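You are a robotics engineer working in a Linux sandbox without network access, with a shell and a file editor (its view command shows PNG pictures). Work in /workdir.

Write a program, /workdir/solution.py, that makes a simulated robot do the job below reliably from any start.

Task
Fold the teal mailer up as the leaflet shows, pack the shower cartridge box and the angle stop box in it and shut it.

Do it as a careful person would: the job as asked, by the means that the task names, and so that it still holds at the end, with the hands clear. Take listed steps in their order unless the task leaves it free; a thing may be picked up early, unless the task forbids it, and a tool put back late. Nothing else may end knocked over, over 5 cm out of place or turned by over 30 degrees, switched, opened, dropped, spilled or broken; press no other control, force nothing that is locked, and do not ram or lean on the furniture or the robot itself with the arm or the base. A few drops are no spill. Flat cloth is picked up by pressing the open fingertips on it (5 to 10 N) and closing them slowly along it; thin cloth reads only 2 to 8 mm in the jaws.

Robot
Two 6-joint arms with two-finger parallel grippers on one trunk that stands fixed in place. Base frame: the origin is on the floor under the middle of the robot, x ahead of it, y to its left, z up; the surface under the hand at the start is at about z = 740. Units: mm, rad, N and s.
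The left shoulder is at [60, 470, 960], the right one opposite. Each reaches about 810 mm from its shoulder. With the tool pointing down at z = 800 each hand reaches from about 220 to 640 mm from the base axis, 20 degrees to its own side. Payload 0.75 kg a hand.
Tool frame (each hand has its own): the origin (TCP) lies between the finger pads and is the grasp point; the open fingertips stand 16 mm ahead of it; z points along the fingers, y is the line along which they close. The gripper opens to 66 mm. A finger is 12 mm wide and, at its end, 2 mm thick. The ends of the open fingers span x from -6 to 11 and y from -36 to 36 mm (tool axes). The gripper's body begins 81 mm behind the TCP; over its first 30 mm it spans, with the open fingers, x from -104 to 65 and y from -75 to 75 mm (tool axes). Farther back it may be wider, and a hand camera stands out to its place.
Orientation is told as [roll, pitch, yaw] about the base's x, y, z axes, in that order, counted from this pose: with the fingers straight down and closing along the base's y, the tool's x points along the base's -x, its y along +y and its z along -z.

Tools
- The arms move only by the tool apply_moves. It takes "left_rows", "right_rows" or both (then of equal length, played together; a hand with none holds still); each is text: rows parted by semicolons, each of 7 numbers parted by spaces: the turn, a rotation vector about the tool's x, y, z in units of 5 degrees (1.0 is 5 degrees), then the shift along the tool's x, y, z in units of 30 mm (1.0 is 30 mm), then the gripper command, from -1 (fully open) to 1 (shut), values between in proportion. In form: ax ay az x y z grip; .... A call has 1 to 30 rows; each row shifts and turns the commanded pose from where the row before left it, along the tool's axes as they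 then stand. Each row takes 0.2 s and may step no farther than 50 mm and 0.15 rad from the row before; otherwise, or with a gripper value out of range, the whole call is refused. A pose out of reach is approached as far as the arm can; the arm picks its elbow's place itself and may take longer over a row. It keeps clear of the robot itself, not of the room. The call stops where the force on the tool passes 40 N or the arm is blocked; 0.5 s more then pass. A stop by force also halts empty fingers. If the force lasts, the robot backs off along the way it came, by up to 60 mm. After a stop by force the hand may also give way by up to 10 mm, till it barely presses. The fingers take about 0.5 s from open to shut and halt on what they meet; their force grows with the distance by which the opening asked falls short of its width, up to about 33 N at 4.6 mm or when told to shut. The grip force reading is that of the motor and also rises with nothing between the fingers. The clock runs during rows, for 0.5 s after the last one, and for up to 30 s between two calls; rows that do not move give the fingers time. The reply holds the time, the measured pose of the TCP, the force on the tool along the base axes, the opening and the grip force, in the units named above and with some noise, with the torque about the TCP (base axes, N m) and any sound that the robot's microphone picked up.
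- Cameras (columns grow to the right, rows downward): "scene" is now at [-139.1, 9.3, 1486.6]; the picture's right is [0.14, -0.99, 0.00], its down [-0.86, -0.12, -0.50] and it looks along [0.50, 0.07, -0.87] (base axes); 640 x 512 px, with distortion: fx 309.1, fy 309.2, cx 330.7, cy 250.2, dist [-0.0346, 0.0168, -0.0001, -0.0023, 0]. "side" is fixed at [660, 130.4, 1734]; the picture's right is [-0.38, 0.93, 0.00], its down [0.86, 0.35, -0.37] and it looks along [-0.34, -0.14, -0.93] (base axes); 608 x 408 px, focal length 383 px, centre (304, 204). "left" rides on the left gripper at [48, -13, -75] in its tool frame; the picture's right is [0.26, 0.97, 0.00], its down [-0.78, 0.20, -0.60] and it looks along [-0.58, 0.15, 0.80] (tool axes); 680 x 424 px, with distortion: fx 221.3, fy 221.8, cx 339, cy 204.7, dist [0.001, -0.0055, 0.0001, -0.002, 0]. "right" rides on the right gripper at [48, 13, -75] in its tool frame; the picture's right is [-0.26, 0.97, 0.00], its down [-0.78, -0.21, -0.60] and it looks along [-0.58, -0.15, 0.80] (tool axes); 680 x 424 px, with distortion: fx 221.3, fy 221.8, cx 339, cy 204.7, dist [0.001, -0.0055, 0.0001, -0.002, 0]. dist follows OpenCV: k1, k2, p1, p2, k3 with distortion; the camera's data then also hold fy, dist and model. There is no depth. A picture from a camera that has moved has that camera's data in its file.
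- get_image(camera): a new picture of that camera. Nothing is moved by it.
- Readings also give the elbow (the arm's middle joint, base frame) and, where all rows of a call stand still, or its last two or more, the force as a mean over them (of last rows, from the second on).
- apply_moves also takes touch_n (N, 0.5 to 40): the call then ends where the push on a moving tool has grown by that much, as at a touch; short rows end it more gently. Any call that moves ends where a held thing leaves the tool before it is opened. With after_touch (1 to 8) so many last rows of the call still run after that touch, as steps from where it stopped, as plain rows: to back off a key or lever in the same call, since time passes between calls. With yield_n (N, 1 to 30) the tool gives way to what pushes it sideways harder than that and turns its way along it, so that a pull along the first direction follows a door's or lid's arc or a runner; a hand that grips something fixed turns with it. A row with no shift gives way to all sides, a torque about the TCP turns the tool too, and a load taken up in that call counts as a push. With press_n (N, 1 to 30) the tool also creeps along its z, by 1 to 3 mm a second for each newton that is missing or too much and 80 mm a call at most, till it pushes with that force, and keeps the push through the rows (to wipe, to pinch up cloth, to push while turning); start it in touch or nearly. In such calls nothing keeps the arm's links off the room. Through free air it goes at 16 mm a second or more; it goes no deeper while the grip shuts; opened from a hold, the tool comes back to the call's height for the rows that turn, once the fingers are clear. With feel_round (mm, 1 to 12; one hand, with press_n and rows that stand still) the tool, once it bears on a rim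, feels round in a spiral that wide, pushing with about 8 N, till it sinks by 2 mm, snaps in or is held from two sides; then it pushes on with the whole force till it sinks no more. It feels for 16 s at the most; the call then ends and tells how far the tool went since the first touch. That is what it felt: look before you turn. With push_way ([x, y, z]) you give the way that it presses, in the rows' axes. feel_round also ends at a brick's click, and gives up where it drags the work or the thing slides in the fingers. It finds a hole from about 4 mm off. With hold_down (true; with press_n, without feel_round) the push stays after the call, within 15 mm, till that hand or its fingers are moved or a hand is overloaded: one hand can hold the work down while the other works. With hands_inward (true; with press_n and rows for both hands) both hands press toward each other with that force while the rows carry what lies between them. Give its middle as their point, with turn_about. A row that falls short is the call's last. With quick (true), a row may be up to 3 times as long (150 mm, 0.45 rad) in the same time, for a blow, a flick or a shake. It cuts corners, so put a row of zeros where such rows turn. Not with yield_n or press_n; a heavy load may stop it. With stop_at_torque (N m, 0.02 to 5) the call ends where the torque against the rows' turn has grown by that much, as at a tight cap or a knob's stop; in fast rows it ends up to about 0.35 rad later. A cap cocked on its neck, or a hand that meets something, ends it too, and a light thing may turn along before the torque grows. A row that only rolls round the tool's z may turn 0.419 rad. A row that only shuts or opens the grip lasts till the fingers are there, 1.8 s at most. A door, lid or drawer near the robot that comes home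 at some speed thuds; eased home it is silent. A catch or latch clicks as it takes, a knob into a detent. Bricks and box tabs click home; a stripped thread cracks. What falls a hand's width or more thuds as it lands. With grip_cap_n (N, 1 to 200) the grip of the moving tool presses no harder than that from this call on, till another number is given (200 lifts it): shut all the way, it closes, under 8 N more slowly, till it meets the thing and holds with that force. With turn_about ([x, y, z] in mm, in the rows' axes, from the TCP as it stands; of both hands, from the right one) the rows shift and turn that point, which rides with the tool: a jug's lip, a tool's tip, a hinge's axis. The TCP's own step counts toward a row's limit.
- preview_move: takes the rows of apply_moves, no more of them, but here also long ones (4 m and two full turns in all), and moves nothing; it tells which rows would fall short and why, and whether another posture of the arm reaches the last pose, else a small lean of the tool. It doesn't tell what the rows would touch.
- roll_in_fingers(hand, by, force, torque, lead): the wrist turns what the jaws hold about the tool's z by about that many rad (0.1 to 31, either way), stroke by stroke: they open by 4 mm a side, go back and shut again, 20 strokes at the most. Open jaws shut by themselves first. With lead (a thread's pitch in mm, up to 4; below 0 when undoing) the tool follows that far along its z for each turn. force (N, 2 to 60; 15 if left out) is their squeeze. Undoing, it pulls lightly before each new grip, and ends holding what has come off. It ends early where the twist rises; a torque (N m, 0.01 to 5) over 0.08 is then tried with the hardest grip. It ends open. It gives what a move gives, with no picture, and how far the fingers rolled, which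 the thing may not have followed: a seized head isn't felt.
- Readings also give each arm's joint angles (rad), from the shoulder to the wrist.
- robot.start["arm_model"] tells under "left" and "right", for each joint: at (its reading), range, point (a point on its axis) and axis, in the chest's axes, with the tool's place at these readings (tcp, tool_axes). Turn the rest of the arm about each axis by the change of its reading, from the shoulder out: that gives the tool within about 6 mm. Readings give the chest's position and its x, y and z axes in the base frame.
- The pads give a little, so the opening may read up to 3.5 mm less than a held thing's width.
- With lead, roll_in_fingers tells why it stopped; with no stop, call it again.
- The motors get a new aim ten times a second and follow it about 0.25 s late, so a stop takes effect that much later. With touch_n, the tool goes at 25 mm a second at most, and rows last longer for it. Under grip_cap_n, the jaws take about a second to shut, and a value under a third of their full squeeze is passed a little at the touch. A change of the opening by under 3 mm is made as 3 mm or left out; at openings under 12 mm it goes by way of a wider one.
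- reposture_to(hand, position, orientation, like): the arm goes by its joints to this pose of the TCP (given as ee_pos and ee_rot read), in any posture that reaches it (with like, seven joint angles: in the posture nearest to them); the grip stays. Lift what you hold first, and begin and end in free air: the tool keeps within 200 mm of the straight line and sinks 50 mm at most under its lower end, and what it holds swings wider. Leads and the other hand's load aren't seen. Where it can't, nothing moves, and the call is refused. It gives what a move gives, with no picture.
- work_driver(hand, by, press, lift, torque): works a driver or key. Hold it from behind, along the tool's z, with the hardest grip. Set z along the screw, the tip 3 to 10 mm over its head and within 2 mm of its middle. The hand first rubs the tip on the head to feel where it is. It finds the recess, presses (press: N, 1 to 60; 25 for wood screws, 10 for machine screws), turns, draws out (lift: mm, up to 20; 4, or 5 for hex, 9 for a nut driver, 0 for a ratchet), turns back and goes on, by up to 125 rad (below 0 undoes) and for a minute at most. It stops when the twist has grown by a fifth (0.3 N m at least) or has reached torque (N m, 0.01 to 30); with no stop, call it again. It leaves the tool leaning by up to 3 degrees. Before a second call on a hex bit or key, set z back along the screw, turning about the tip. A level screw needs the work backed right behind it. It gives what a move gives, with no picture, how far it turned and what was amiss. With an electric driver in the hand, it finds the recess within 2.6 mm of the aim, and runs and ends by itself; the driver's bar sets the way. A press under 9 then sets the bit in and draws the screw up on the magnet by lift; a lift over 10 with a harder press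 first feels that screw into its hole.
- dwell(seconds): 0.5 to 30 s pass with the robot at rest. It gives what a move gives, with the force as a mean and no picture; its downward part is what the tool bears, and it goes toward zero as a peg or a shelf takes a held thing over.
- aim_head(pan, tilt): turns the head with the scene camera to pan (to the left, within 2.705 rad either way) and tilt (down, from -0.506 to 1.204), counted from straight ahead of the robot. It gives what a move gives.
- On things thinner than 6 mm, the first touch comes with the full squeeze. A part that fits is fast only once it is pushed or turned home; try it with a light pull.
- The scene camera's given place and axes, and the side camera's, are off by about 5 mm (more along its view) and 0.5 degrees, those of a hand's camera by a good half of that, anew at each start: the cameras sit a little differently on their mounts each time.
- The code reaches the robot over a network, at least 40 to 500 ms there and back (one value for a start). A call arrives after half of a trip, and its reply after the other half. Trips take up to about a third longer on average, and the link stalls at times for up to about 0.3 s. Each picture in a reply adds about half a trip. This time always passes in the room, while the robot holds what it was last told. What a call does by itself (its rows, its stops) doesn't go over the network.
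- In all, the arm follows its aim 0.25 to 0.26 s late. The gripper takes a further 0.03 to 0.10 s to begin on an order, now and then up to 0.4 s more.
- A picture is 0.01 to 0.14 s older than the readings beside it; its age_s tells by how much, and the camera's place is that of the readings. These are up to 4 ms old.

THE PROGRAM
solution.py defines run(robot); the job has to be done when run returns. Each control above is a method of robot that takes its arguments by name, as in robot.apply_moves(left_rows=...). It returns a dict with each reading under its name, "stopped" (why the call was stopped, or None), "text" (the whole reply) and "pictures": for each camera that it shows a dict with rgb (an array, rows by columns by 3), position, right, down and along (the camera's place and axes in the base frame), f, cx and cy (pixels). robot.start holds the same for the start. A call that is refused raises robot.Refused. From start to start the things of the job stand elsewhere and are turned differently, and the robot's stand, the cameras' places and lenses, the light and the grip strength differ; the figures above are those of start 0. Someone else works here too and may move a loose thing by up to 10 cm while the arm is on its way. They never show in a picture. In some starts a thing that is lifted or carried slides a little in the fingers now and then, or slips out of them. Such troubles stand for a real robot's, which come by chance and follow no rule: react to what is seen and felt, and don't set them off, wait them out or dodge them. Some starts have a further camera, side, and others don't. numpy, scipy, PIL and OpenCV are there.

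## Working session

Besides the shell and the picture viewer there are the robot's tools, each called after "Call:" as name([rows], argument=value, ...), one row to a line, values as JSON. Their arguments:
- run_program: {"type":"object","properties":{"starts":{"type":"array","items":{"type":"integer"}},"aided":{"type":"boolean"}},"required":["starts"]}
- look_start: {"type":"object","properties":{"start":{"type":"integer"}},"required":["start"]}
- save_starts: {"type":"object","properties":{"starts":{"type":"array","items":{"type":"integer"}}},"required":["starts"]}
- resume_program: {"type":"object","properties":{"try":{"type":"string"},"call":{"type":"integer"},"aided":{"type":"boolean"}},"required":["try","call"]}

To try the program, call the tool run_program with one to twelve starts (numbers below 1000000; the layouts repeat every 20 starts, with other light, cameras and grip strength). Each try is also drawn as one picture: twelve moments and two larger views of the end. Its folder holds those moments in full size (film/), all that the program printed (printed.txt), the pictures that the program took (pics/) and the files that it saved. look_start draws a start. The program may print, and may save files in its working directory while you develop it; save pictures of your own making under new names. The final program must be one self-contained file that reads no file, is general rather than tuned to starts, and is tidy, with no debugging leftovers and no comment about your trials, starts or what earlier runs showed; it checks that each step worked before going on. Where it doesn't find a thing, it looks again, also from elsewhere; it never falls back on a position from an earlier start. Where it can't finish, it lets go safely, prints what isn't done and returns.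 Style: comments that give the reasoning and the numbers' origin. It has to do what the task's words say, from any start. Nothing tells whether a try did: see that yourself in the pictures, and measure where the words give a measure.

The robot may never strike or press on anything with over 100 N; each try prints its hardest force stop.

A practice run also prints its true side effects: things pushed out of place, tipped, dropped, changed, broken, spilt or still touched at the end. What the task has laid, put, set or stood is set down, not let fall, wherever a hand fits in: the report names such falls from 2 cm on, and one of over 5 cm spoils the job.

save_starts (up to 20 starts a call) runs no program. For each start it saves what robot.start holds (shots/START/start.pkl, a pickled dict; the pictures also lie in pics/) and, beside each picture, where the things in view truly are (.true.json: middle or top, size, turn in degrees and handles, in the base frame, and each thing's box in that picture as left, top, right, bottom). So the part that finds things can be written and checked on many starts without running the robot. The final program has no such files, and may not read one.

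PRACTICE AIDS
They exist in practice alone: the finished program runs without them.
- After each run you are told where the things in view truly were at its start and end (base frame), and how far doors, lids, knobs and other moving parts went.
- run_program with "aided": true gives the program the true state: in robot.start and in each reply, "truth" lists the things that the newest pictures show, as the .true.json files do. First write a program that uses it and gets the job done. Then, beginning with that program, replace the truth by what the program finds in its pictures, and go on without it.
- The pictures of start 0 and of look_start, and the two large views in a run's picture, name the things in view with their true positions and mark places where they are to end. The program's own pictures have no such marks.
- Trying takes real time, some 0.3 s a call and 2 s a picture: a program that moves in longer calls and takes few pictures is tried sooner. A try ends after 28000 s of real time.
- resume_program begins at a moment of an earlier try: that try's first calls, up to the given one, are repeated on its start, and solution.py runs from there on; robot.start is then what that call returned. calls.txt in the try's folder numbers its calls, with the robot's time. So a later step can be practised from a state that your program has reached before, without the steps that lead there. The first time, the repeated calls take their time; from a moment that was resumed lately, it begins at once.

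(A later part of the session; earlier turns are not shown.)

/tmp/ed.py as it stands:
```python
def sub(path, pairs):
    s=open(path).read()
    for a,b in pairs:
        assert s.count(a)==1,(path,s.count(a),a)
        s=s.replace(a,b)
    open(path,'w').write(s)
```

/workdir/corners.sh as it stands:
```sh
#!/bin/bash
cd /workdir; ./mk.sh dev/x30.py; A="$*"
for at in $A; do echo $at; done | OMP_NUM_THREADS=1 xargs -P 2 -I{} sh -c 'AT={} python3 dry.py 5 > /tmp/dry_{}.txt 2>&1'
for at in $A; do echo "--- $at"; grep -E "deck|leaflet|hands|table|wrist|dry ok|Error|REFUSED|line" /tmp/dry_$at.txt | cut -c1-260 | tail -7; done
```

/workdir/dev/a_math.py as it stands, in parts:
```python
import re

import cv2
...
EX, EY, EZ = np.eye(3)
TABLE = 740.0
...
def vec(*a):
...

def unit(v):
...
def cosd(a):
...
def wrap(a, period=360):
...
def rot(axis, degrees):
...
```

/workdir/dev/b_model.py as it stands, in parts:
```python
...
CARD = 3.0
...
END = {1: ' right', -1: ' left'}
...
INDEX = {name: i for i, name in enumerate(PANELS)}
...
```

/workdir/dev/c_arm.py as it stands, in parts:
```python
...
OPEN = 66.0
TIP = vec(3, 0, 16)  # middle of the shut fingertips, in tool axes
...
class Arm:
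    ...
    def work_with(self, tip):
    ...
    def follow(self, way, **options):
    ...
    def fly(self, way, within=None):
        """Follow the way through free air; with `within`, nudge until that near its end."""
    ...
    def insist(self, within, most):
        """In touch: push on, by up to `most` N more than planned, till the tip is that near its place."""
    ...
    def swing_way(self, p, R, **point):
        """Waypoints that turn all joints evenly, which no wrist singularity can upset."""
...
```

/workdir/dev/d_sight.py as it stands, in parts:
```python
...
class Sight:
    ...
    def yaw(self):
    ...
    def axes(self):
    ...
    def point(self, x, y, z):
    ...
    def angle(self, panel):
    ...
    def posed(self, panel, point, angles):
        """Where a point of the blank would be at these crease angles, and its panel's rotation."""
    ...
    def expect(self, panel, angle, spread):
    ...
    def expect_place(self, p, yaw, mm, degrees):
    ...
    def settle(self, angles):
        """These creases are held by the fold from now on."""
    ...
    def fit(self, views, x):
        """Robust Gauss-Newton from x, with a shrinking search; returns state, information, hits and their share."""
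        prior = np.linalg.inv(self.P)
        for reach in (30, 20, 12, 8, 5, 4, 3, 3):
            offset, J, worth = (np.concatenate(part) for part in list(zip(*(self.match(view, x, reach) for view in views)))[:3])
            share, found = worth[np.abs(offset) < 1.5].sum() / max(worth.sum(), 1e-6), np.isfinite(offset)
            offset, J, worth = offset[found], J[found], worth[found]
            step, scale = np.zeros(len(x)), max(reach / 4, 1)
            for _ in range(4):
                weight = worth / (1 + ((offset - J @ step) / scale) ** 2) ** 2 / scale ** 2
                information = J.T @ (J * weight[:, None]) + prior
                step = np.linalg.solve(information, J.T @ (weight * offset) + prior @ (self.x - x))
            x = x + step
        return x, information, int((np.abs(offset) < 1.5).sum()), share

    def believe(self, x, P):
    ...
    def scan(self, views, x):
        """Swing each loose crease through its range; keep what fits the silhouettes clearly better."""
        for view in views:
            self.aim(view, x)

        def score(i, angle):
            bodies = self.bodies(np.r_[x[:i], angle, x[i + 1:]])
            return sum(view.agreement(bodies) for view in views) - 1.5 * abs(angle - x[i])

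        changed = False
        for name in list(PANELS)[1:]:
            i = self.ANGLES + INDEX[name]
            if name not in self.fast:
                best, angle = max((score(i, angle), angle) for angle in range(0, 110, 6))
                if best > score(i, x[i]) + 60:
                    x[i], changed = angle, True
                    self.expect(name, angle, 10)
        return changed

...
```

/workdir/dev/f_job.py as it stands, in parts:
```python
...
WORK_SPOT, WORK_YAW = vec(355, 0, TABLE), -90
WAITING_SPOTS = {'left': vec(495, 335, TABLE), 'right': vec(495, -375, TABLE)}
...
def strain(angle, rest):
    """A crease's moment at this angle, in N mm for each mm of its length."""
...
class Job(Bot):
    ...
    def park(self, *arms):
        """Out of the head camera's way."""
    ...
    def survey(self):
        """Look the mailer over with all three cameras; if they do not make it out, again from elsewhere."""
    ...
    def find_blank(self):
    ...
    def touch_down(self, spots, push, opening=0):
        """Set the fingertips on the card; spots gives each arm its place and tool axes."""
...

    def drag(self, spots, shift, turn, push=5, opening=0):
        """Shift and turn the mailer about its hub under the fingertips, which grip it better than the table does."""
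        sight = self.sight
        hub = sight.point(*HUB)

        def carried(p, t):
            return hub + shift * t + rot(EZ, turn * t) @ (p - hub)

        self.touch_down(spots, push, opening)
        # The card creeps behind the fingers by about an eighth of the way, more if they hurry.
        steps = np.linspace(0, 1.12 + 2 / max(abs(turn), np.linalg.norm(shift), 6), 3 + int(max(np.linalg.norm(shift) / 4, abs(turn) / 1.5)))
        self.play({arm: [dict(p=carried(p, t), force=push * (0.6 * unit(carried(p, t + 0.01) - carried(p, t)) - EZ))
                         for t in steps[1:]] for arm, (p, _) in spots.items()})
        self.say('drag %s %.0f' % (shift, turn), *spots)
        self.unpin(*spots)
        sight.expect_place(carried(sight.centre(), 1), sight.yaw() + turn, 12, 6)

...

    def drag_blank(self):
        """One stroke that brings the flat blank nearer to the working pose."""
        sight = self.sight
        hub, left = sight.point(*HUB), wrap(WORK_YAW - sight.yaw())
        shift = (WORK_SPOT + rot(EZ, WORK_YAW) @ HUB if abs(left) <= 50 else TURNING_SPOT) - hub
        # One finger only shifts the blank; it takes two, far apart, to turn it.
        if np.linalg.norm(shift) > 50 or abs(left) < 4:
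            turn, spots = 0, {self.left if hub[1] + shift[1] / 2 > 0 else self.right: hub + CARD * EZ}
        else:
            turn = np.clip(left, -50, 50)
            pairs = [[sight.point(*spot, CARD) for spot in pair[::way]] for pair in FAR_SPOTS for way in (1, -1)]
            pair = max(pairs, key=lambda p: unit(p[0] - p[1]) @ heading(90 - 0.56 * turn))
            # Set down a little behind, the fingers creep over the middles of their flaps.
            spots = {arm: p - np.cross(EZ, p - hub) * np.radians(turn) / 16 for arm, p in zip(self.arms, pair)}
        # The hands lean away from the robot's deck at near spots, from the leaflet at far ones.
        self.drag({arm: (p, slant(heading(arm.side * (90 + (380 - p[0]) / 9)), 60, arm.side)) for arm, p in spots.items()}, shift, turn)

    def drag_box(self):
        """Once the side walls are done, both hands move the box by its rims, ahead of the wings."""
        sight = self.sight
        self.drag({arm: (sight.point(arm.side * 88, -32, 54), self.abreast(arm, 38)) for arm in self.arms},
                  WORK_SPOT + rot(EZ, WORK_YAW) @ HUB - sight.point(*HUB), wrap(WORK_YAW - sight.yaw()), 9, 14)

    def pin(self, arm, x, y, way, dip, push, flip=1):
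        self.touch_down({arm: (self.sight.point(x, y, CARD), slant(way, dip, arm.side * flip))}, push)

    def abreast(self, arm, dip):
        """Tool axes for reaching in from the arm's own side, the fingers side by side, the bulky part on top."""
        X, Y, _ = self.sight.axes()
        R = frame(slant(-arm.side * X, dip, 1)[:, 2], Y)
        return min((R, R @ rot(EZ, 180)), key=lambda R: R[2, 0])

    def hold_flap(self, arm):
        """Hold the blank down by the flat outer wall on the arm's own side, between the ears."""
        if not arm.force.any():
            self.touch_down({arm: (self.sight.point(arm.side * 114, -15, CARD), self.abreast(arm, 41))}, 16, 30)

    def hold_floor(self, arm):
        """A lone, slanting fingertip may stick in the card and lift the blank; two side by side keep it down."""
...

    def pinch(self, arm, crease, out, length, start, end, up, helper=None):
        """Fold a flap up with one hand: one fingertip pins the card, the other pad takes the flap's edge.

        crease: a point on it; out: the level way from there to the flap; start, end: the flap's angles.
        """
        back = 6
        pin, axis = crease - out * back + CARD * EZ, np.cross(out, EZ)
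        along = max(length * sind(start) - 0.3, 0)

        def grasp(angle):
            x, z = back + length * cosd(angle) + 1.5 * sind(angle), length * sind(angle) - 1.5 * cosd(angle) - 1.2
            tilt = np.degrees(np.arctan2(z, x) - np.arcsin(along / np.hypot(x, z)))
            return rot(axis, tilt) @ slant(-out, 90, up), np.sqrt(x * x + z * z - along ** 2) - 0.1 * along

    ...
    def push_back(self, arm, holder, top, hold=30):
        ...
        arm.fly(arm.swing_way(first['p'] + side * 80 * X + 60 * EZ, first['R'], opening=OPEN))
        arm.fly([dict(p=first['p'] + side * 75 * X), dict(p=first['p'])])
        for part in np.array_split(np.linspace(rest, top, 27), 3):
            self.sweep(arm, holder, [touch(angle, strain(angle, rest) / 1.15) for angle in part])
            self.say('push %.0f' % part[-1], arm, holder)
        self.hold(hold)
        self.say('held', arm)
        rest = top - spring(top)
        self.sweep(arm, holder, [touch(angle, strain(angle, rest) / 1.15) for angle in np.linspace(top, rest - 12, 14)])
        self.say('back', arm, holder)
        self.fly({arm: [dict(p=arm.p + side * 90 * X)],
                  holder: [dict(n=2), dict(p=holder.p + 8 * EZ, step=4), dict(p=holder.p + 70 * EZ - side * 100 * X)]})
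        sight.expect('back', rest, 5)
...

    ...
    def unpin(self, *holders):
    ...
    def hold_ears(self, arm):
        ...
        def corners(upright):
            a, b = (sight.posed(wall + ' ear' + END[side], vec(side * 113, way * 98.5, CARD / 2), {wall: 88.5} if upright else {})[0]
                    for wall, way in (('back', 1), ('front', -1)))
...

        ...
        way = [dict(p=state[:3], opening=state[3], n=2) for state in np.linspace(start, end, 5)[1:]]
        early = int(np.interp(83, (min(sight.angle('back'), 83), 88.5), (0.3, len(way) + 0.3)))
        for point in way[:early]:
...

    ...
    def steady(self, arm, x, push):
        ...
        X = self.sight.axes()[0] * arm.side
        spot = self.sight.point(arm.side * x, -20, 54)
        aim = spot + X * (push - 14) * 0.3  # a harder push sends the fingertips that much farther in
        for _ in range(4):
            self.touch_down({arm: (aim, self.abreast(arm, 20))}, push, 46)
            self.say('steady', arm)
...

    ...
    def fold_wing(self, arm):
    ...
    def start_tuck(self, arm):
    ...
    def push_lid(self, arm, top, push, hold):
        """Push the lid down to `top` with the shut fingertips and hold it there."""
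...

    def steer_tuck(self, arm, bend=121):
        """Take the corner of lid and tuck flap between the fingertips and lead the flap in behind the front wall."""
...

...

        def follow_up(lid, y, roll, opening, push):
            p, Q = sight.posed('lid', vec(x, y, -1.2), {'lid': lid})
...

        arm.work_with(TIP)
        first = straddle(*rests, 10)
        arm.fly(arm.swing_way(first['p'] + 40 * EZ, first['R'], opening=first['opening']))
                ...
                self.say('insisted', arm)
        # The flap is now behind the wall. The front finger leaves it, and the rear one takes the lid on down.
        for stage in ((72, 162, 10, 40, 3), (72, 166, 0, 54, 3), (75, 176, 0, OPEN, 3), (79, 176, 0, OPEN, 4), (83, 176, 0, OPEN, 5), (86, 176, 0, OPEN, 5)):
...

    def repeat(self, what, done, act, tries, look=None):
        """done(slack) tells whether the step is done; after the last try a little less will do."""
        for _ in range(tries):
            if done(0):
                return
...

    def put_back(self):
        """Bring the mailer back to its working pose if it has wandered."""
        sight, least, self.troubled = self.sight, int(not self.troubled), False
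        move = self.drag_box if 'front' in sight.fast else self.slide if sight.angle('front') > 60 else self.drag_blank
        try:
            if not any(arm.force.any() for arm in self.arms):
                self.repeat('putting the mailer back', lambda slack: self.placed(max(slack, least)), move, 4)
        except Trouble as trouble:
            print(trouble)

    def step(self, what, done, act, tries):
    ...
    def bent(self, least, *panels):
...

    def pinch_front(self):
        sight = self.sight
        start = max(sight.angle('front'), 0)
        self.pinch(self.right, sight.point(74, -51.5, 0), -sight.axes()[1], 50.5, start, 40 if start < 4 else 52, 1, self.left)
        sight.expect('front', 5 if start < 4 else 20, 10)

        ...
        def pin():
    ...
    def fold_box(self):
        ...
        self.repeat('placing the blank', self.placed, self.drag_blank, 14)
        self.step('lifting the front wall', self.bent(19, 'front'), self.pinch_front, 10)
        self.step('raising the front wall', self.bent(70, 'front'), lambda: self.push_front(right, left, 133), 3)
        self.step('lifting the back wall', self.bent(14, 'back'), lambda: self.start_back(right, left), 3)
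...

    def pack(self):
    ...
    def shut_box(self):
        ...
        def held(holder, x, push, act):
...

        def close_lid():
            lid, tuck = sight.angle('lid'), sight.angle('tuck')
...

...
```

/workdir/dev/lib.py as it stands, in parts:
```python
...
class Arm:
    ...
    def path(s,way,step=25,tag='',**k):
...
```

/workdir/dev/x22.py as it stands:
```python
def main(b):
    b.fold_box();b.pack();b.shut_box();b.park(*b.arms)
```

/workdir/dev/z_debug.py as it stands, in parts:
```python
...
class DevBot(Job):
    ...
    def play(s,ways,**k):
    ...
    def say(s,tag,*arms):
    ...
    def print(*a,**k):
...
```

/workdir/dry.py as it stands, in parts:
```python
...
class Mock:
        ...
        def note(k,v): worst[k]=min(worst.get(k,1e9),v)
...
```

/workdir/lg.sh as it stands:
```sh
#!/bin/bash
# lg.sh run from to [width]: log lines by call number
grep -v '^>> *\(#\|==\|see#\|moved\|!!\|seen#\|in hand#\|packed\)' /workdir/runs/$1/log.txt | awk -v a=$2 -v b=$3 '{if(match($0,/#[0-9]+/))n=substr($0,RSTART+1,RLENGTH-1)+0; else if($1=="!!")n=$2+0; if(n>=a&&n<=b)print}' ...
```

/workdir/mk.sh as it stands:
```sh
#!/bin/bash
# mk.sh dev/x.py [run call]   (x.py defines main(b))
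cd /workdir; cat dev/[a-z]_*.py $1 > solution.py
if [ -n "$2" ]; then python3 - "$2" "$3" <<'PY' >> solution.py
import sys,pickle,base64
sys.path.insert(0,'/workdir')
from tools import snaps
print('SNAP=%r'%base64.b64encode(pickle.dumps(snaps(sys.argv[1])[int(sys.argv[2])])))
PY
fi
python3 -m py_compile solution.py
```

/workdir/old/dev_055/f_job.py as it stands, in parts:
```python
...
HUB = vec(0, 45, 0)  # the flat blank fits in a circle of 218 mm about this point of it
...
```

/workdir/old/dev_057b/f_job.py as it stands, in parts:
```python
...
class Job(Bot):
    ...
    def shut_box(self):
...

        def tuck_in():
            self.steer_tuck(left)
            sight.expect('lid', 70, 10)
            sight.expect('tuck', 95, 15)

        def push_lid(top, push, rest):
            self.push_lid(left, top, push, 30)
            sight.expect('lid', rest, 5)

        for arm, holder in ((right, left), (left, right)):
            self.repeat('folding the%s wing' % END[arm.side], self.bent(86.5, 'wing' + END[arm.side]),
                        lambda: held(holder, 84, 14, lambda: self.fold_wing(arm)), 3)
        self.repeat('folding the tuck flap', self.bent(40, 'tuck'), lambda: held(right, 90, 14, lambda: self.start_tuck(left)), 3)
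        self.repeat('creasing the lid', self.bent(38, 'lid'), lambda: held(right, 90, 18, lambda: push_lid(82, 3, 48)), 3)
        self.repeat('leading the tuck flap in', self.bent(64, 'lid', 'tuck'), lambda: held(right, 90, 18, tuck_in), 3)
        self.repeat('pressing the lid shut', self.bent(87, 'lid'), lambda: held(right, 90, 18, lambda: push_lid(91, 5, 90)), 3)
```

```bash
cd /workdir && cp -r dev old/dev_059 && cat dev/x30.py dev/x32.py; cat dryall.sh; cat dry.py | cut -c1-220
```

```text
import os
ON=[]
def _survey(b):
    x,y,w=map(float,os.environ['AT'].split(','))
    Job.survey(b)
    if b.placed(0): ON.append(1)
    if len(ON)>0: b.sight.expect_place((x,y),-90+w,1,1)
DevBot.survey=_survey
def main(b):
    b.find_blank();b.sight.expect_place((355,0),-90,1,1)
    b.placed0=1
    Job.find_blank=lambda s:None
    _p=Job.placed;Job.placed=lambda s,k:_p(s,1)
    b.fold_box();b.pack();b.shut_box();b.park(*b.arms)
import os
def main(b):
    b.find_blank()
    x,y,w=map(float,os.environ['AT'].split(','))
    s=b.sight;s.expect_place((x,y),-90+w,1,1)
    s.settle({n+e:89.5 for n in('outer','rim','inner','front ear','back ear') for e in END.values()});s.settle({'front':89.5,'back':89.5})
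    for e in END.values(): s.expect('wing'+e,91,1)
    s.expect('lid',48,1);s.expect('tuck',50,1)
    b.survey();b.drag_box();b.survey()
#!/bin/bash
cd /workdir; printf '%s\n' "$@" | OMP_NUM_THREADS=1 xargs -P 2 -I{} sh -c 'python3 dry.py {} -m > /tmp/dry_{}.txt 2>&1'
for r in "$@"; do echo "--- $r"; grep -E "deck|leaflet|hands|table|wrist|dry ok|Error|REFUSED|line" /tmp/dry_$r.txt | cut -c1-200; done
"""dry.py START [-v]: runs solution.py on an ideal robot; reports reach and clearances"""
import sys,os,io,contextlib,traceback,base64
sys.path.insert(0,'/workdir')
from tools import *
os.makedirs('/tmp/dry',exist_ok=True);os.chdir('/workdir')
sn=int(sys.argv[1]);st=start(sn);st['truth']=list(truth(sn).values())
G={'DRY':True};exec(compile(open('solution.py').read(),'solution.py','exec'),G);os.chdir('/tmp/dry')
if os.path.exists('state.pkl'): os.remove('state.pkl')
from scipy.spatial.transform import Rotation as Rot
R0=np.diag([-1.,1,-1])
def hull(w):
    o=[]
    for s in(-1,1):
        for z,r in((12,3),(2,5),(-12,8),(-28,11),(-46,14),(-66,16)): o.append((3,s*(w/2+r),z,r))
    for y in(-57,-28,0,28,57): o.append((0,y,-98,20))
    o+=[(-45,0,-112,22),(-80,0,-112,26),(35,0,-88,14),(48,0,-80,18),(0,0,-130,32),(0,0,-165,30),(0,0,-200,34)]
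    return np.array(o,float)
def paneldist(c,R,t,poly):
    q=(c-t)@R;P=np.array(poly,np.float32)
    d=np.array([-cv2.pointPolygonTest(P,(float(a),float(b)),True) for a,b in q[:,:2]]).clip(0)
    return np.hypot(d,(np.abs(q[:,2]-1.5)-1.5).clip(0))
def find(self,views,least,anywhere=False):
    if anywhere: m=self.bot.T['teal mailer'];self.expect_place(m['centre'],m['yaw'],1,1)
    return True
def bfind(self,view):
    self.misfit=0
    if self.p is None: t=truth(sn)[self.name];self.p,self.R=np.array(t['centre']),G['rot'](G['EZ'],t['yaw'])
    return True
G['Sight'].find=find;G['Sight'].view=lambda s,c:s.bot.picture(c);G['Sight'].calibrate=lambda s,c:True;G['Sight'].confirms=lambda s,v:True
G['Box'].find=bfind;G['Box'].find_held=lambda *a:True;G['Box'].lies_within=lambda s,v,sp:np.linalg.norm(s.p-sp.mean(0))<70
_sd=G['Job'].set_down
def sd(s,arm,spot):
    b=arm.load;_sd(s,arm,spot);b.p=spot+b.size[2]/2*G['EZ'];b.R=G['frame'](G['EZ'],arm.R[:,1])
G['Job'].set_down=sd
LOW=np.full((80,120),200.)
def stamp(p,R,w):
    F=[(G['FINGER']+G['EY']*w/2)*G['vec'](1,k,1) for k in(1,-1)]
    for b in F+G['BODY']:
        c=p+b@R.T
        if c[:,2].min()<790:
            c=(c[:,None,None]+(c[None,:,None]-c[:,None,None])*np.linspace(0,1,14)[:,None]).reshape(-1,3)
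            np.minimum.at(LOW,((c[:,0]/10).astype(int).clip(0,79),(c[:,1]/10+60).astype(int).clip(0,119)),c[:,2]-740)
class Mock:
    class Refused(Exception): pass
    def __init__(s):
        s.start=st;s.r={k:v for k,v in st.items() if k not in('pictures','truth')};s.a={};s.n=0;d=None
        if 'SNAP' in G:
            d=pickle.loads(base64.b64decode(G['SNAP']));s.r=dict(d['bot']['reading']);s.start=s.r;s.n=d['n']
        for i,h in enumerate(('left','right')):
            s.a[h]=dict(p=np.array(s.r[h+'_ee_pos']),R=Rot.from_euler('xyz',s.r[h+'_ee_rot']).as_matrix()@R0,w=s.r[h+'_opening'],k=G['Kinematics'](st,h),q=np.array(s.r[h+'_joint angles'])[G['JOINTS']])
            if d: s.a[h].update(p=d['parts'][i]['sent'][0],R=d['parts'][i]['sent'][1])
            s.a[h]['qm']=s.a[h]['q'].copy()
    def apply_moves(s,**k):
        s.n+=1
        rows={h:[list(map(float,r.split())) for r in k[h+'_rows'].split(';')] for h in s.a if h+'_rows' in k}
        n=len(next(iter(rows.values())));worst={};PR,Pt,_,_=s.bot.sight.panels()
        flying=any(f.name=='fly' for f in traceback.extract_stack()) and not s.bot.S.get('held')
        def note(k,v): worst[k]=min(worst.get(k,1e9),v)
        for i in range(n):
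            C={}
            for h,a in s.a.items():
                arm=s.bot.arm(h)
                if h in rows:
                    r=np.array(rows[h][i])
                    if np.linalg.norm(r[:3])*np.radians(5)>.15 or np.linalg.norm(r[3:6])*30>50: print('REFUSED',s.n,r,file=sys.stderr)
                    a['p']=a['p']+a['R']@r[3:6]*30;a['R']=a['R']@G['expm'](np.radians(r[:3]*5));a['w']=max(33*(1-r[6]),s.bot.S.get('w',0))
                    q,e=a['k'].inverse(a['p'],a['R'],a['q'])
                    a['q']=q;q=q-arm.lag[:,0];a['qm']=np.clip(a['qm'],q-arm.lag[:,1],q+arm.lag[:,1])
                    if i==n-1 and arm.force.any(): a['qm']=arm.q.copy()
                a['m']=a['k'].forward(a['qm'])[:2]
                p,R,_,pt=a['k'].forward(a['qm']+arm.offsets);H=hull(a['w'])
                low=min((p+R@[0,y*a['w']/2,16])[2] for y in(-1,1));p=p+[0,0,max(0,740-low)]
                c=p+H[:,:3]@R.T
                link=np.array([pt[2]+(pt[4]-pt[2])*t for t in np.linspace(0,.9,7)])
                C[h]=(np.r_[c,link],np.r_[H[:,3],[35]*7])
                if h in rows:
                    if '-m' in sys.argv and not any(f.name in('pick','put_in','put_aside') for f in traceback.extract_stack()): stamp(p,R,a['w'])
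                    c,r=C[h];big=r>15
                    note(h+' table',(c[big,2]-r[big]-740).min()+6)
                    note(h+' deck',(np.hypot(np.maximum(c[:,0]-172,0),np.maximum(c[:,2]-835,0))-r).min())
                    note(h+' leaflet',(600+np.maximum(c[:,2]-740,0)*.3-c[:,0]-r).min())
                    note(h+' wrist',abs(np.degrees(a['q'][4])))
                    for nm,Q,t in zip(G['PANELS'],PR,Pt): note(h+' '+nm,(paneldist(c[big],Q,t,G['PANELS'][nm][3])-r[big]).min()+6)
                    if flying:
                        for nm,Q,t in zip(G['PANELS'],PR,Pt): note(h+' finger in flight '+nm,(paneldist(c[~big],Q,t,G['PANELS'][nm][3])-r[~big]).min()+13)
            note('hands',(np.linalg.norm(C['left'][0][:,None]-C['right'][0],axis=2)-C['left'][1][:,None]-C['right'][1]).min())
        bad={k:int(v) for k,v in worst.items() if v<12}
        if bad: print('   ** CLOSE',s.n,[f.name+':%d'%f.lineno for f in traceback.extract_stack() if f.filename=='solution.py' and f.name not in('run','call','play','fly','follow','go')][-2:],bad,file=sys.stderr)
        s.r=dict(s.r,text='',stopped=None)
        for h,a in s.a.items():
            q=np.zeros(7);q[G['JOINTS']]=a['qm']
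            s.r.update({h+'_ee_pos':a['m'][0],h+'_ee_rot':Rot.from_matrix(a['m'][1]@R0).as_euler('xyz'),h+'_opening':a['w'],h+'_joint angles':q})
        return s.r
    def dwell(s,**k): s.n+=1;return s.r
    def aim_head(s,**k): s.n+=1;return s.r
    def get_image(s,camera): s.n+=1;return dict(pictures={camera:st['pictures'].get(camera)})
out=io.StringIO()
try:
    with contextlib.redirect_stdout(out if '-v' not in sys.argv else sys.stdout): G['run'](Mock())
    print('dry ok',[l[:150] for l in out.getvalue().split('\n') if l.startswith(('TROUBLE','END')) or 'cannot' in l or 'whip' in l or 'clearly' in l])
except Exception: print(out.getvalue()[-400:]);print(traceback.format_exc()[-900:])
if '-m' in sys.argv: np.save('/tmp/low%d.npy'%sn,LOW)
```

```bash
cd /workdir && python3 - <<'E'
import sys;sys.path.insert(0,'/tmp')
from ed import sub
s=open('dev/f_job.py').read()
def between(a,b): i=s.index(a);return s[i:s.index(b,i)]
sub('dev/f_job.py',[
(between("    def drag(self, spots","    def pin(self"),'''    def drag(self, spots, shift, turn):
        """Shift and turn the blank about its hub under the fingertips, which grip it better than the table does."""
        sight, push = self.sight, 5
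        hub = sight.point(*HUB)

        def carried(p, t):
            return hub + shift * t + rot(EZ, turn * t) @ (p - hub)

        self.touch_down(spots, push)
        # The card creeps behind the fingers by about an eighth of the way, more if they hurry.
        steps = np.linspace(0, 1.12 + 2 / max(abs(turn), np.linalg.norm(shift), 6), 3 + int(max(np.linalg.norm(shift) / 4, abs(turn) / 1.5)))
        self.play({arm: [dict(p=carried(p, t), force=push * (0.6 * unit(carried(p, t + 0.01) - carried(p, t)) - EZ))
                         for t in steps[1:]] for arm, (p, _) in spots.items()})
        self.say('drag %s %.0f' % (shift, turn), *spots)
        self.unpin(*spots)
        sight.expect_place(carried(sight.centre(), 1), sight.yaw() + turn, 12, 6)

    def placed(self, slack):
        """Nearer, the hands would meet the robot's deck; farther or aside, some poses are out of reach."""
        x, y, _ = self.sight.centre() - WORK_SPOT
        near = 20 if self.sight.fast >= {'front'} else 5  # the folded box is worked on from above
        return -near < x < 7 + 6 * slack and abs(y) < 10 + 4 * slack and abs(wrap(WORK_YAW - self.sight.yaw())) < 4 + 2 * slack

'''+between("    def drag_blank(self)","    def drag_box(self)")+'''    def drag_box(self):
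        """Once the side walls are done, both hands take the box between them and slide it."""
        sight = self.sight
        centre, turn = sight.centre(), wrap(WORK_YAW - sight.yaw())

        def touch(arm, t, push=0, clear=0):
            Q, out = rot(EZ, turn * t), arm.side * sight.axes()[0]
            return dict(p=centre + (WORK_SPOT - centre) * t + Q @ out * (98 + clear) + 30 * EZ,
                        R=Q @ self.abreast(arm, 35), force=-push * Q @ out, step=5)

        for arm in self.arms:
            arm.work_with(TIP)
        self.fly({arm: arm.swing_way(touch(arm, 0, clear=50)['p'] + 50 * EZ, self.abreast(arm, 35), opening=56) for arm in self.arms})
        self.fly({arm: [dict(touch(arm, 0, clear=8), step=25)] for arm in self.arms}, within=2)
        steps = np.linspace(0, 1, 4 + int(max(np.linalg.norm(WORK_SPOT - centre) / 4, abs(turn) / 1.5)))
        self.play({arm: [touch(arm, 0, 1)] + [dict(touch(arm, t, 7), step=50) for t in steps] for arm in self.arms})
        self.say('box dragged', *self.arms)
        self.unpin(*self.arms)
        sight.expect_place(WORK_SPOT, WORK_YAW, 8, 4)

'''),
("self.sight.point(arm.side * 114, -15, CARD), self.abreast(arm, 41))}, 16, 30)","self.sight.point(arm.side * 114, -13, CARD), self.abreast(arm, 41))}, 17, 48)"),
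("start, end, up, helper=None):","start, end, up, helper=None, sink=0):"),
("""start, end: the flap's angles.
""","""start, end: the flap's angles;
        sink: how much lower than the table's top the outer fingertip is aimed.
"""),
("- 1.5 * cosd(angle) - 1.2\n","- 1.5 * cosd(angle) - 1.2 - sink\n"),
("np.linspace(top, rest - 12, 14)","np.linspace(top, rest - 5, 14)"),
("{wall: 88.5} if upright","{wall: 87} if upright"),
("(min(sight.angle('back'), 83), 88.5)","(min(sight.angle('back'), 83), 87)"),
("self.sight.point(arm.side * x, -20, 54)","self.sight.point(arm.side * x, -11, 54)"),
("self.abreast(arm, 20))}, push, 46)","self.abreast(arm, 20))}, push, 64)"),
(between("    def steer_tuck(","        def follow_up("),'''    def steer_tuck(self, arm):
        """Take the corner of lid and tuck flap between the fingertips and lead the flap in behind the front wall."""
        sight = self.sight
        X, Y, _ = sight.axes()
        x = -arm.side * 26  # beside the thumb notch, and near the other hand, lest the push turn the box
        upright, rests = self.abreast(arm, 75), (sight.angle('lid'), sight.angle('tuck'))
        hinge = sight.posed('lid', vec(x, 102.6, CARD / 2), {})[0]

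        def straddle(lid, tuck, front, rear, room, clear=0):
            """front, rear: how far the fingertips are from the flap's and the lid's crease; room: the gap under the rear one."""
            angles = {'lid': lid, 'tuck': tuck}
            a, A = sight.posed('lid', vec(x, 102.6 + rear, -room), angles)
            b, B = sight.posed('tuck', vec(x, 202.1 + front, 0), angles)
            R = rot(X, np.degrees(np.arctan2((a - b) @ EZ, (a - b) @ Y))) @ upright
            # Aimed at the lid's crease, the push bends the flap alone.
            push = (hinge - b) / ((hinge - b) @ B[:, 2]) * strain(tuck, rests[1]) * 153 / front
            return dict(p=(a + b) / 2 - (1.2 + clear) * R[:, 2], R=R, opening=min(np.linalg.norm(a - b), OPEN),
                        force=push + A[:, 2] * 2 * strain(lid, rests[0]))

'''),
(between("        first = straddle(*rests, 10)","        # The flap is now behind"),'''        # The front finger bends the flap before the rear one meets the lid: a lid that ran ahead
        # would shorten its lever. The flap clears the wall from 105 degrees on.
        stages = [(*rests, 37, 76, 5), (rests[0] + 4, rests[1] + 10, 36, 72, 6), (52, 80, 35, 64, 6), (52, 100, 35, 60, 5),
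                  (53, 117, 35, 59, 3), (60, 117, 34, 59, 0), (66, 116, 33, 59, 0), (71, 115, 31, 59, 0)]
        first = straddle(*stages[0], 8)
        arm.fly(arm.swing_way(first['p'] + 40 * EZ, first['R'], opening=first['opening']))
        arm.fly([dict(p=first['p'])], within=1.5)
        for a, b in zip(stages, stages[1:]):
            arm.follow([straddle(*stage) for stage in np.linspace(a, b, 6)], grip_cap_n=200)
            self.say('steer %s' % np.array(b[:2]), arm)
            if not arm.insist(1.5, 6):
                self.say('insisted', arm)
'''),
("        sight, least, self.troubled = self.sight, int(not self.troubled), False\n        move = self.drag_box if 'front' in sight.fast else self.slide if sight.angle('front') > 60 else self.drag_blank\n",
 "        sight, boxed = self.sight, 'front' in self.sight.fast\n        least, self.troubled = 0 if self.troubled else 3 if boxed else 1, False\n        move = self.drag_box if boxed else self.slide if sight.angle('front') > 60 else self.drag_blank\n"),
("move, 4)\n        except","move, 2 if boxed else 4)\n        except"),
("    def pinch_front(self):\n","    def pinch_front(self, sink):\n"),
("40 if start < 4 else 52, 1, self.left)","40 if start < 4 else 52, 1, self.left, sink * (start < 4))"),
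("        self.step('lifting the front wall', self.bent(19, 'front'), self.pinch_front, 10)\n",
 "        # The pad must take the 3 mm edge low down, and the hand's tilt is known to a degree only, so the aim varies.\n        sinks = itertools.cycle((0.6, 1.3, 2.0, 0))\n        self.step('lifting the front wall', self.bent(19, 'front'), lambda: self.pinch_front(next(sinks)), 12)\n"),
(s[s.index("        def close_lid():"):],'''        def tuck_in():
            if sight.angle('tuck') < 44:
                held(right, 85, 14, lambda: self.start_tuck(left))
            elif sight.angle('lid') < 38:
                held(right, 90.4, 18, crease_lid)
            else:
                held(right, 90.4, 22, lambda: self.steer_tuck(left))

        def press_home():
            self.park(right)
            self.push_lid(left, 91, 5, 30)
            sight.expect('lid', 90, 3)

        def shut(least):
            return lambda slack: sight.angle('lid') > least - 3 * slack and sight.angle('tuck') > 65

        for arm, holder in ((right, left), (left, right)):
            wing = 'wing' + END[arm.side]
            self.step('folding the%s wing' % END[arm.side], self.bent(89, wing), lambda: held(holder, 85, 14, lambda: self.fold_wing(arm)), 3)
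            sight.settle({wing: 91})
        self.step('tucking the lid in', shut(70), tuck_in, 9)
        self.repeat('pressing the lid home', shut(86), press_home, 3, at_least=1)
'''),
("    def repeat(self, what, done, act, tries, look=None):","    def repeat(self, what, done, act, tries, look=None, at_least=0):"),
("        for _ in range(tries):\n            if done(0):","        for tried in range(tries):\n            if tried >= at_least and done(0):"),
])
sub('dev/a_math.py',[("import re\n","import itertools\nimport re\n")])
sub('dev/d_sight.py',[
("for angle in range(0, 110, 6))","for angle in range(0, 97, 6))"),
("        return x, information, int((np.abs(offset) < 1.5).sum()), share\n","""        # The lid cannot sink into the box, and only the front wall can keep the tuck flap bent square.
        lid, tuck = (x[self.ANGLES + INDEX[name]] for name in ('lid', 'tuck'))
        return x, information, int((np.abs(offset) < 1.5).sum()), share * (lid < 100 and (tuck < 78 or lid > 62))
"""),
])
E
cat > dev/x33.py <<'E'
import os
def main(b):
    b.find_blank()
    x,y,w=map(float,os.environ['AT'].split(','))
    s=b.sight;s.expect_place((x,y),-90+w,1,1)
    s.settle({n+e:89.5 for n in('outer','rim','inner','front ear','back ear') for e in END.values()});s.settle({'front':89.5,'back':89.5})
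    for box,a in zip(b.boxes,b.arms): box.p=WAITING_SPOTS[a.hand]+17*EZ;box.R=np.eye(3)
    Job.put_back=lambda s:None
    b.survey();b.pack();b.shut_box()
    s.expect('lid',48,1);s.expect('tuck',50,1);b.survey();b.drag_box();b.survey()
E
sed -i 's#./mk.sh dev/x30.py#./mk.sh dev/${X:-x30}.py#' corners.sh; time X=x33 ./corners.sh 335,22,10 335,-22,-10 335,22,-10 335,-22,10 380,22,10 380,-22,-10 380,22,-10 380,-22,10 | cut -c1-200
```

```text
--- 335,22,10
dry ok ['folding the right wing: the left hand cannot reach [306. 125. 812.]', 'folding the right wing: the left hand cannot reach [306. 125. 812.]', 'folding the right wing: the left hand cannot reac
--- 335,-22,-10
dry ok ['folding the left wing: the right hand cannot reach [ 306. -125.  812.]', 'folding the left wing: the right hand cannot reach [ 306. -125.  812.]', 'folding the left wing: the right hand canno
--- 335,22,-10
dry ok ['END 190 M=(402 -22 741 y-88 t0)']
--- 335,-22,10
dry ok ['END 185 M=(402 -22 741 y-88 t0)']
--- 380,22,10
dry ok ['folding the right wing: the right hand cannot reach [427. -25. 860.]', 'folding the right wing: the right hand cannot reach [427. -25. 860.]', 'folding the right wing: the right hand cannot r
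--- 380,-22,-10
dry ok ['folding the left wing: the left hand cannot reach [427.  25. 860.]', 'folding the left wing: the left hand cannot reach [427.  25. 860.]', 'folding the left wing: the left hand cannot reach [
--- 380,22,-10
dry ok ['folding the right wing: the right hand cannot reach [408. -38. 860.]', 'folding the right wing: the right hand cannot reach [408. -38. 860.]', 'folding the right wing: the right hand cannot r
--- 380,-22,10
dry ok ['folding the left wing: the left hand cannot reach [408.  38. 860.]', 'folding the left wing: the left hand cannot reach [408.  38. 860.]', 'folding the left wing: the left hand cannot reach [
real	0m30.646s
user	0m54.244s
sys	0m0.899s
```

```bash
cd /workdir && python3 - <<'E'
import sys;sys.path.insert(0,'/tmp')
from ed import sub
sub('dev/f_job.py',[
("near = 20 if self.sight.fast >= {'front'} else 5","near = 12 if 'front' in self.sight.fast else 5"),
("        sight, boxed = self.sight, 'front' in self.sight.fast\n        least, self.troubled = 0 if self.troubled else 3 if boxed else 1, False\n        move = self.drag_box if boxed else",
"        sight, least, self.troubled = self.sight, int(not self.troubled), False\n        move = self.drag_box if 'front' in sight.fast else"),
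("move, 2 if boxed else 4)","move, 3)")])
E
X=x33 ./corners.sh 343,14,6 343,-14,-6 343,14,-6 343,-14,6 368,14,6 368,-14,-6 368,14,-6 368,-14,6 | cut -c1-200; cat /tmp/dry_343,14,6.txt | cut -c1-220; ./mk.sh dev/x22.py; python3 dry.py 5 2>&1 | cut -c1-200
```

```text
--- 343,14,6
dry ok ['END 184 M=(402 -22 741 y-88 t0)']
--- 343,-14,-6
dry ok ['END 190 M=(402 -22 741 y-88 t0)']
--- 343,14,-6
dry ok ['END 190 M=(402 -22 741 y-88 t0)']
--- 343,-14,6
dry ok ['END 184 M=(402 -22 741 y-88 t0)']
--- 368,14,6
dry ok ['END 184 M=(402 -22 741 y-88 t0)']
--- 368,-14,-6
dry ok ['END 190 M=(402 -22 741 y-88 t0)']
--- 368,14,-6
dry ok ['END 190 M=(402 -22 741 y-88 t0)']
--- 368,-14,6
dry ok ['END 184 M=(402 -22 741 y-88 t0)']
   ** CLOSE 22 ['set_down:1519', 'carry:1488'] {'left finger in flight front': 8}
   ** CLOSE 24 ['put_in:1555', 'set_down:1526'] {'left finger in flight front': 7}
   ** CLOSE 48 ['put_in:1555', 'set_down:1526'] {'right finger in flight inner right': 11}
   ** CLOSE 63 ['fold_wing:1618', 'twist:1606'] {'right tuck': -5}
   ** CLOSE 65 ['fold_wing:1618', 'twist:1609'] {'right tuck': -5}
   ** CLOSE 81 ['fold_wing:1618', 'twist:1606'] {'left tuck': -5}
   ** CLOSE 83 ['fold_wing:1618', 'twist:1609'] {'left tuck': -5}
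   ** CLOSE 118 ['crease_lid:1835', 'push_lid:1642'] {'left tuck': 6}
   ** CLOSE 119 ['crease_lid:1835', 'push_lid:1642'] {'left tuck': 6}
   ** CLOSE 120 ['crease_lid:1835', 'push_lid:1642'] {'left tuck': -11}
   ** CLOSE 122 ['crease_lid:1835', 'push_lid:1647'] {'left tuck': -10}
   ** CLOSE 123 ['crease_lid:1835', 'push_lid:1648'] {'left finger in flight tuck': 5}
   ** CLOSE 143 ['<lambda>:1844', 'steer_tuck:1683'] {'left tuck': 6}
   ** CLOSE 144 ['<lambda>:1844', 'steer_tuck:1683'] {'left tuck': 0}
   ** CLOSE 145 ['<lambda>:1844', 'steer_tuck:1689'] {'left tuck': 5}
   ** CLOSE 149 ['<lambda>:1844', 'steer_tuck:1689'] {'left lid': 11, 'left tuck': 11}
   ** CLOSE 150 ['<lambda>:1844', 'steer_tuck:1689'] {'left lid': 7, 'left tuck': 8}
   ** CLOSE 152 ['steer_tuck:1692', 'lift_off:1007'] {'left finger in flight lid': 2}
   ** CLOSE 180 ['drag_box:1066', 'unpin:1267'] {'left finger in flight back': 8, 'left finger in flight front ear left': 10, 'left finger in flight back ear left': 8, 'left finger in flight outer left': 8, 'left finger 
dry ok ['END 184 M=(402 -22 741 y-88 t0)']
   ** CLOSE 142 ['<lambda>:1810', 'start_back:1190'] {'left finger in flight back': 11}
   ** CLOSE 143 ['<lambda>:1810', 'start_back:1191'] {'right finger in flight front': 10}
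   ** CLOSE 214 ['pinch_side:1765', 'pinch:1118'] {'right front ear right': 7}
   ** CLOSE 215 ['pinch_side:1765', 'pinch:1128'] {'right front ear right': 8}
   ** CLOSE 261 ['roll:1790', 'roll_side:1393'] {'right inner right': 9}
   ** CLOSE 262 ['roll_side:1395', 'lift_off:1007'] {'right inner right': 9, 'right finger in flight outer right': 5, 'right finger in flight rim right': 6, 'right finger in flight inner right': 6}
   ** CLOSE 275 ['pinch_side:1765', 'pinch:1118'] {'left front ear left': 8}
   ** CLOSE 276 ['pinch_side:1765', 'pinch:1128'] {'left front ear left': 9}
   ** CLOSE 286 ['pin:1070', 'touch_down:1004'] {'right outer right': 11, 'right rim right': 9, 'right inner right': 11}
   ** CLOSE 290 ['raise_side:1333', 'sweep:1139'] {'right rim right': 10}
   ** CLOSE 291 ['raise_side:1333', 'sweep:1139'] {'right rim right': 10}
   ** CLOSE 292 ['raise_side:1333', 'sweep:1139'] {'right rim right': 10}
   ** CLOSE 294 ['raise_side:1336', 'sweep:1139'] {'right rim right': 10}
   ** CLOSE 296 ['stand:1783', 'unpin:1267'] {'right finger in flight rim right': 11, 'right finger in flight inner right': 10}
   ** CLOSE 303 ['pin:1070', 'touch_down:1004'] {'right outer right': 11, 'right rim right': 9, 'right inner right': 11}
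   ** CLOSE 306 ['roll_side:1366', 'sweep:1139'] {'right rim right': 10}
   ** CLOSE 307 ['roll_side:1366', 'sweep:1139'] {'right outer right': 11, 'right rim right': 10}
   ** CLOSE 308 ['roll_side:1374', 'unpin:1267'] {'right finger in flight rim right': 11, 'right finger in flight inner right': 10}
   ** CLOSE 321 ['roll:1788', 'roll_side:1393'] {'left inner left': 9}
   ** CLOSE 322 ['roll_side:1395', 'lift_off:1007'] {'left inner left': 9, 'left finger in flight outer left': 5, 'left finger in flight rim left': 6, 'left finger in flight inner left': 6}
   ** CLOSE 350 ['set_down:1519', 'carry:1488'] {'left finger in flight front': 8}
   ** CLOSE 352 ['put_in:1555', 'set_down:1526'] {'left finger in flight front': 7}
   ** CLOSE 376 ['put_in:1555', 'set_down:1526'] {'right finger in flight inner right': 11}
   ** CLOSE 391 ['fold_wing:1618', 'twist:1606'] {'right tuck': -5}
   ** CLOSE 393 ['fold_wing:1618', 'twist:1609'] {'right tuck': -5}
   ** CLOSE 409 ['fold_wing:1618', 'twist:1606'] {'left tuck': -5}
   ** CLOSE 411 ['fold_wing:1618', 'twist:1609'] {'left tuck': -5}
   ** CLOSE 445 ['crease_lid:1835', 'push_lid:1642'] {'left tuck': 5}
   ** CLOSE 446 ['crease_lid:1835', 'push_lid:1642'] {'left tuck': 6}
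   ** CLOSE 447 ['crease_lid:1835', 'push_lid:1642'] {'left tuck': -12}
   ** CLOSE 449 ['crease_lid:1835', 'push_lid:1647'] {'left tuck': -10}
   ** CLOSE 450 ['crease_lid:1835', 'push_lid:1648'] {'left finger in flight tuck': 5}
   ** CLOSE 470 ['<lambda>:1844', 'steer_tuck:1683'] {'left tuck': 6}
   ** CLOSE 471 ['<lambda>:1844', 'steer_tuck:1683'] {'left tuck': 0}
   ** CLOSE 472 ['<lambda>:1844', 'steer_tuck:1689'] {'left tuck': 5}
   ** CLOSE 476 ['<lambda>:1844', 'steer_tuck:1689'] {'left lid': 10, 'left tuck': 11}
   ** CLOSE 477 ['<lambda>:1844', 'steer_tuck:1689'] {'left lid': 6, 'left tuck': 7}
   ** CLOSE 479 ['steer_tuck:1692', 'lift_off:1007'] {'left finger in flight lid': 2}
dry ok ['END 500 M=(402 -22 741 y-88 t0)']
```

```bash
cd /workdir && ./lg.sh 059_start311 570 576 200; cat > dev/x34.py <<'E'
def main(b):
    global WORK_SPOT,WORK_YAW
    for e in END.values(): b.sight.settle({'wing'+e:91})
    _r=Job.repeat;Job.repeat=lambda s,w,d,a,t,**k:_r(s,w,d,a,min(t,2),**k)
    try: b.shut_box()
    except Trouble as e: print(e)
    WORK_SPOT,WORK_YAW=vec(320,45,TABLE),-72
    b.drag_box();b.survey();b.note('away')
    WORK_SPOT,WORK_YAW=vec(355,0,TABLE),-90
    b.drag_box();b.survey();b.note('home')
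E
./mk.sh dev/x34.py 059_start311 574 && python3 dry.py 11 -v 2>&1 | grep -E 'steer|follow|dry|REF|Err|line|deck|hands' | cut -c1-170
```

```text
 see#574 slr 342 0.67 d(-3.4 2.4 -0.5)
== #574 shutting the lid: back=91 lid=48 (360 -8 742 y-89 t0)
   ** CLOSE 589 ['<lambda>:1844', 'steer_tuck:1683'] {'left tuck': 8}
   ** CLOSE 590 ['<lambda>:1844', 'steer_tuck:1683'] {'left tuck': 1}
   ** CLOSE 591 ['<lambda>:1844', 'steer_tuck:1689'] {'left tuck': 6}
   ** CLOSE 596 ['<lambda>:1844', 'steer_tuck:1689'] {'left lid': 9, 'left tuck': 10}
   ** CLOSE 598 ['steer_tuck:1692', 'lift_off:1007'] {'left finger in flight lid': 2}
#584 steer [53.8 61.3] l[ 25.7 -31.6 100.9] e[ 0. -0. -0.] F[3 2 0] w60.0 
#585 steer [52 80] l[ 25.7 -23.6  96.4] e[ 0. -0. -0.] F[3 2 0] w59.9 
#586 steer [ 52 100] l[ 25.7 -17.9  90.7] e[ 0. -0. -0.] F[3 2 0] w54.0 
#587 steer [ 53 117] l[ 25.7 -14.   86.5] e[ 0. -0. -0.] F[3 2 0] w44.7 
#588 steer [ 60 117] l[ 25.7 -18.3  77.5] e[ 0. -0. -0.] F[3 2 0] w41.9 
#589 steer [ 66 116] l[ 25.7 -20.8  70.5] e[ 0. -0. -0.] F[3 2 0] w42.0 
#590 steer [ 71 115] l[ 25.7 -22.5  65.1] e[ 0. -0. -0.] F[3 2 0] w41.7 
#591 follow (72, 162, 10, 40, 3) l[ 26.  -23.4  70.4] e[ 0. -0. -0.] F[3 2 0] w40.0 
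#592 follow (72, 166, 0, 54, 3) l[ 26.  -34.5  75.1] e[ 0. -0. -0.] F[3 2 0] w54.0 
#593 follow (75, 176, 0, 66.0, 3) l[ 26.  -51.2  74.6] e[ 0. -0. -0.] F[3 2 0] 
#594 follow (79, 176, 0, 66.0, 4) l[ 26.  -52.6  69.7] e[ 0. -0. -0.] F[3 2 0] 
#595 follow (83, 176, 0, 66.0, 5) l[ 26.  -53.6  64.7] e[ 0. -0. -0.] F[3 2 0] 
#596 follow (86, 176, 0, 66.0, 5) l[ 26.  -54.2  60.9] e[ 0. -0. -0.] F[3 2 0] 
dry ok []
```

Call:
resume_program(try="059_start311", call=574, aided=true)

```text
start 311: the program ran to its end; ended at 1811 s after 64 calls; force stops 0; side effects: none; picture: runs/060_start311/film.png
truly, at the start (base frame, mm): teal mailer middle [326.0, -75.0, 741.0], turned -74.0 degrees; shower cartridge box middle [273.0, 240.0, 757.0], turned -54.0 degrees; teal mailer inside top [329.0, -73.0, 743.0], turned -74.0 degrees; angle stop box middle [273.0, -314.0, 756.0], turned -64.0 degrees; teal mailer right inner wall middle [375.0, -243.0, 741.0], turned to 0.0 degrees (shut 90.0, open 0.0); teal mailer right wall top middle [367.0, -217.0, 741.0], turned to -0.0 degrees (shut 90.0, open 0.0); teal mailer right outer wall middle [359.0, -189.0, 741.0], turned to -0.0 degrees (shut 90.0, open 0.0); teal mailer right front ear middle [284.0, -203.0, 741.0], turned to -0.0 degrees (shut 90.0, open 0.0); teal mailer right back ear middle [429.0, -161.0, 741.0], turned to 0.0 degrees (shut 90.0, open 0.0); teal mailer left back ear middle [367.0, 54.0, 741.0], turned to 0.0 degrees (shut 90.0, open 0.0); teal mailer right lid wing middle [501.0, -128.0, 741.0], turned to 0.0 degrees (shut 90.0, open 0.0); teal mailer left wall top middle [284.0, 67.0, 741.0], turned to -0.0 degrees (shut 90.0, open 0.0); teal mailer left inner wall middle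 [277.0, 94.0, 741.0], turned to 0.0 degrees (shut 90.0, open 0.0); teal mailer left outer wall middle [292.0, 40.0, 741.0], turned to -0.0 degrees (shut 90.0, open 0.0); teal mailer front wall middle [252.0, -96.0, 741.0], turned to 0.0 degrees (shut 90.0, open 0.0); teal mailer left lid wing middle [445.0, 64.0, 741.0], turned to 0.0 degrees (shut 90.0, open 0.0)
truly, at the end (base frame, mm): teal mailer middle [361.0, -8.0, 742.0], turned -90.0 degrees; shower cartridge box middle [364.0, 24.0, 760.0], turned -94.0 degrees; teal mailer inside top [365.0, -8.0, 743.0], turned -90.0 degrees; angle stop box middle [364.0, -53.0, 759.0], turned -180.0 degrees; teal mailer left outer wall middle [360.0, 86.0, 767.0], turned to 89.5 degrees (shut 90.0, open 0.0); teal mailer right outer wall middle [361.0, -101.0, 767.0], turned to 89.5 degrees (shut 90.0, open 0.0); teal mailer left wall top middle [360.0, 82.0, 792.0], turned to 94.8 degrees (shut 90.0, open 0.0); teal mailer right wall top middle [361.0, -98.0, 792.0], turned to 94.9 degrees (shut 90.0, open 0.0); teal mailer left inner wall middle [360.0, 79.0, 767.0], turned to 84.4 degrees (shut 90.0, open 0.0); teal mailer right inner wall middle [361.0, -94.0, 767.0], turned to 84.2 degrees (shut 90.0, open 0.0); teal mailer left lid wing middle [360.0, 74.0, 772.0], turned to 91.1 degrees (shut 90.0, open 0.0); teal mailer right lid wing middle [362.0, -89.0, 772.0], turned to 91.2 degrees (shut 90.0, open 0.0); teal mailer left back ear middle [389.0, 83.0, 765.0], turned to 89.4 degrees (shut 90.0, open 0.0); teal mailer right back ear middle [390.0, -98.0, 765.0], turned to 89.4 degrees (shut 90.0, open 0.0); teal mailer right front ear middle [332.0, -98.0, 766.0], turned to 89.4 degrees (shut 90.0, open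 0.0); teal mailer left front ear middle [330.0, 82.0, 766.0], turned to 89.4 degrees (shut 90.0, open 0.0)
truly, parts that move: teal mailer right inner wall turns from 90 (shut) to 0 (open) degrees: 0 at the start, 0 to 109.7 on the way, 84.2 at the end; teal mailer right wall top turns from 90 (shut) to 0 (open) degrees: -0 at the start, -0 to 98.8 on the way, 94.9 at the end; teal mailer right outer wall turns from 90 (shut) to 0 (open) degrees: -0 at the start, -0.1 to 94.3 on the way, 89.5 at the end; teal mailer right front ear turns from 90 (shut) to 0 (open) degrees: -0 at the start, -0.3 to 148.4 on the way, 89.4 at the end; teal mailer right back ear turns from 90 (shut) to 0 (open) degrees: 0 at the start, 0 to 146 on the way, 89.4 at the end; teal mailer left back ear turns from 90 (shut) to 0 (open) degrees: 0 at the start, -0.6 to 144.5 on the way, 89.4 at the end; teal mailer right lid wing turns from 90 (shut) to 0 (open) degrees: 0 at the start, -1 to 152.4 on the way, 91.2 at the end; teal mailer left wall top turns from 90 (shut) to 0 (open) degrees: -0 at the start, -0 to 98.4 on the way, 94.8 at the end
TROUBLE the left hand cannot reach [304. 129. 770.] ['drag_box:1064', 'play:1906', 'play:844', 'plan:317', 'step_to:325', 'solve:1959', 'solve:300']
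#618 tucking the lid in: front=89 back=91 lid=92 tuck=88 (361 -8 742 y-90 t0)
#636 pressing the lid home:  (361 -8 742 y-90 t0)
END 638 ir=84 rr=95 or=90 fer=89 ber=89 bel=89 wr=91 rl=95 il=84 ol=90 front=89 wl=91 fel=89 back=91 lid=92 tuck=88 M=(361 -8 742 y-90 t0)
```

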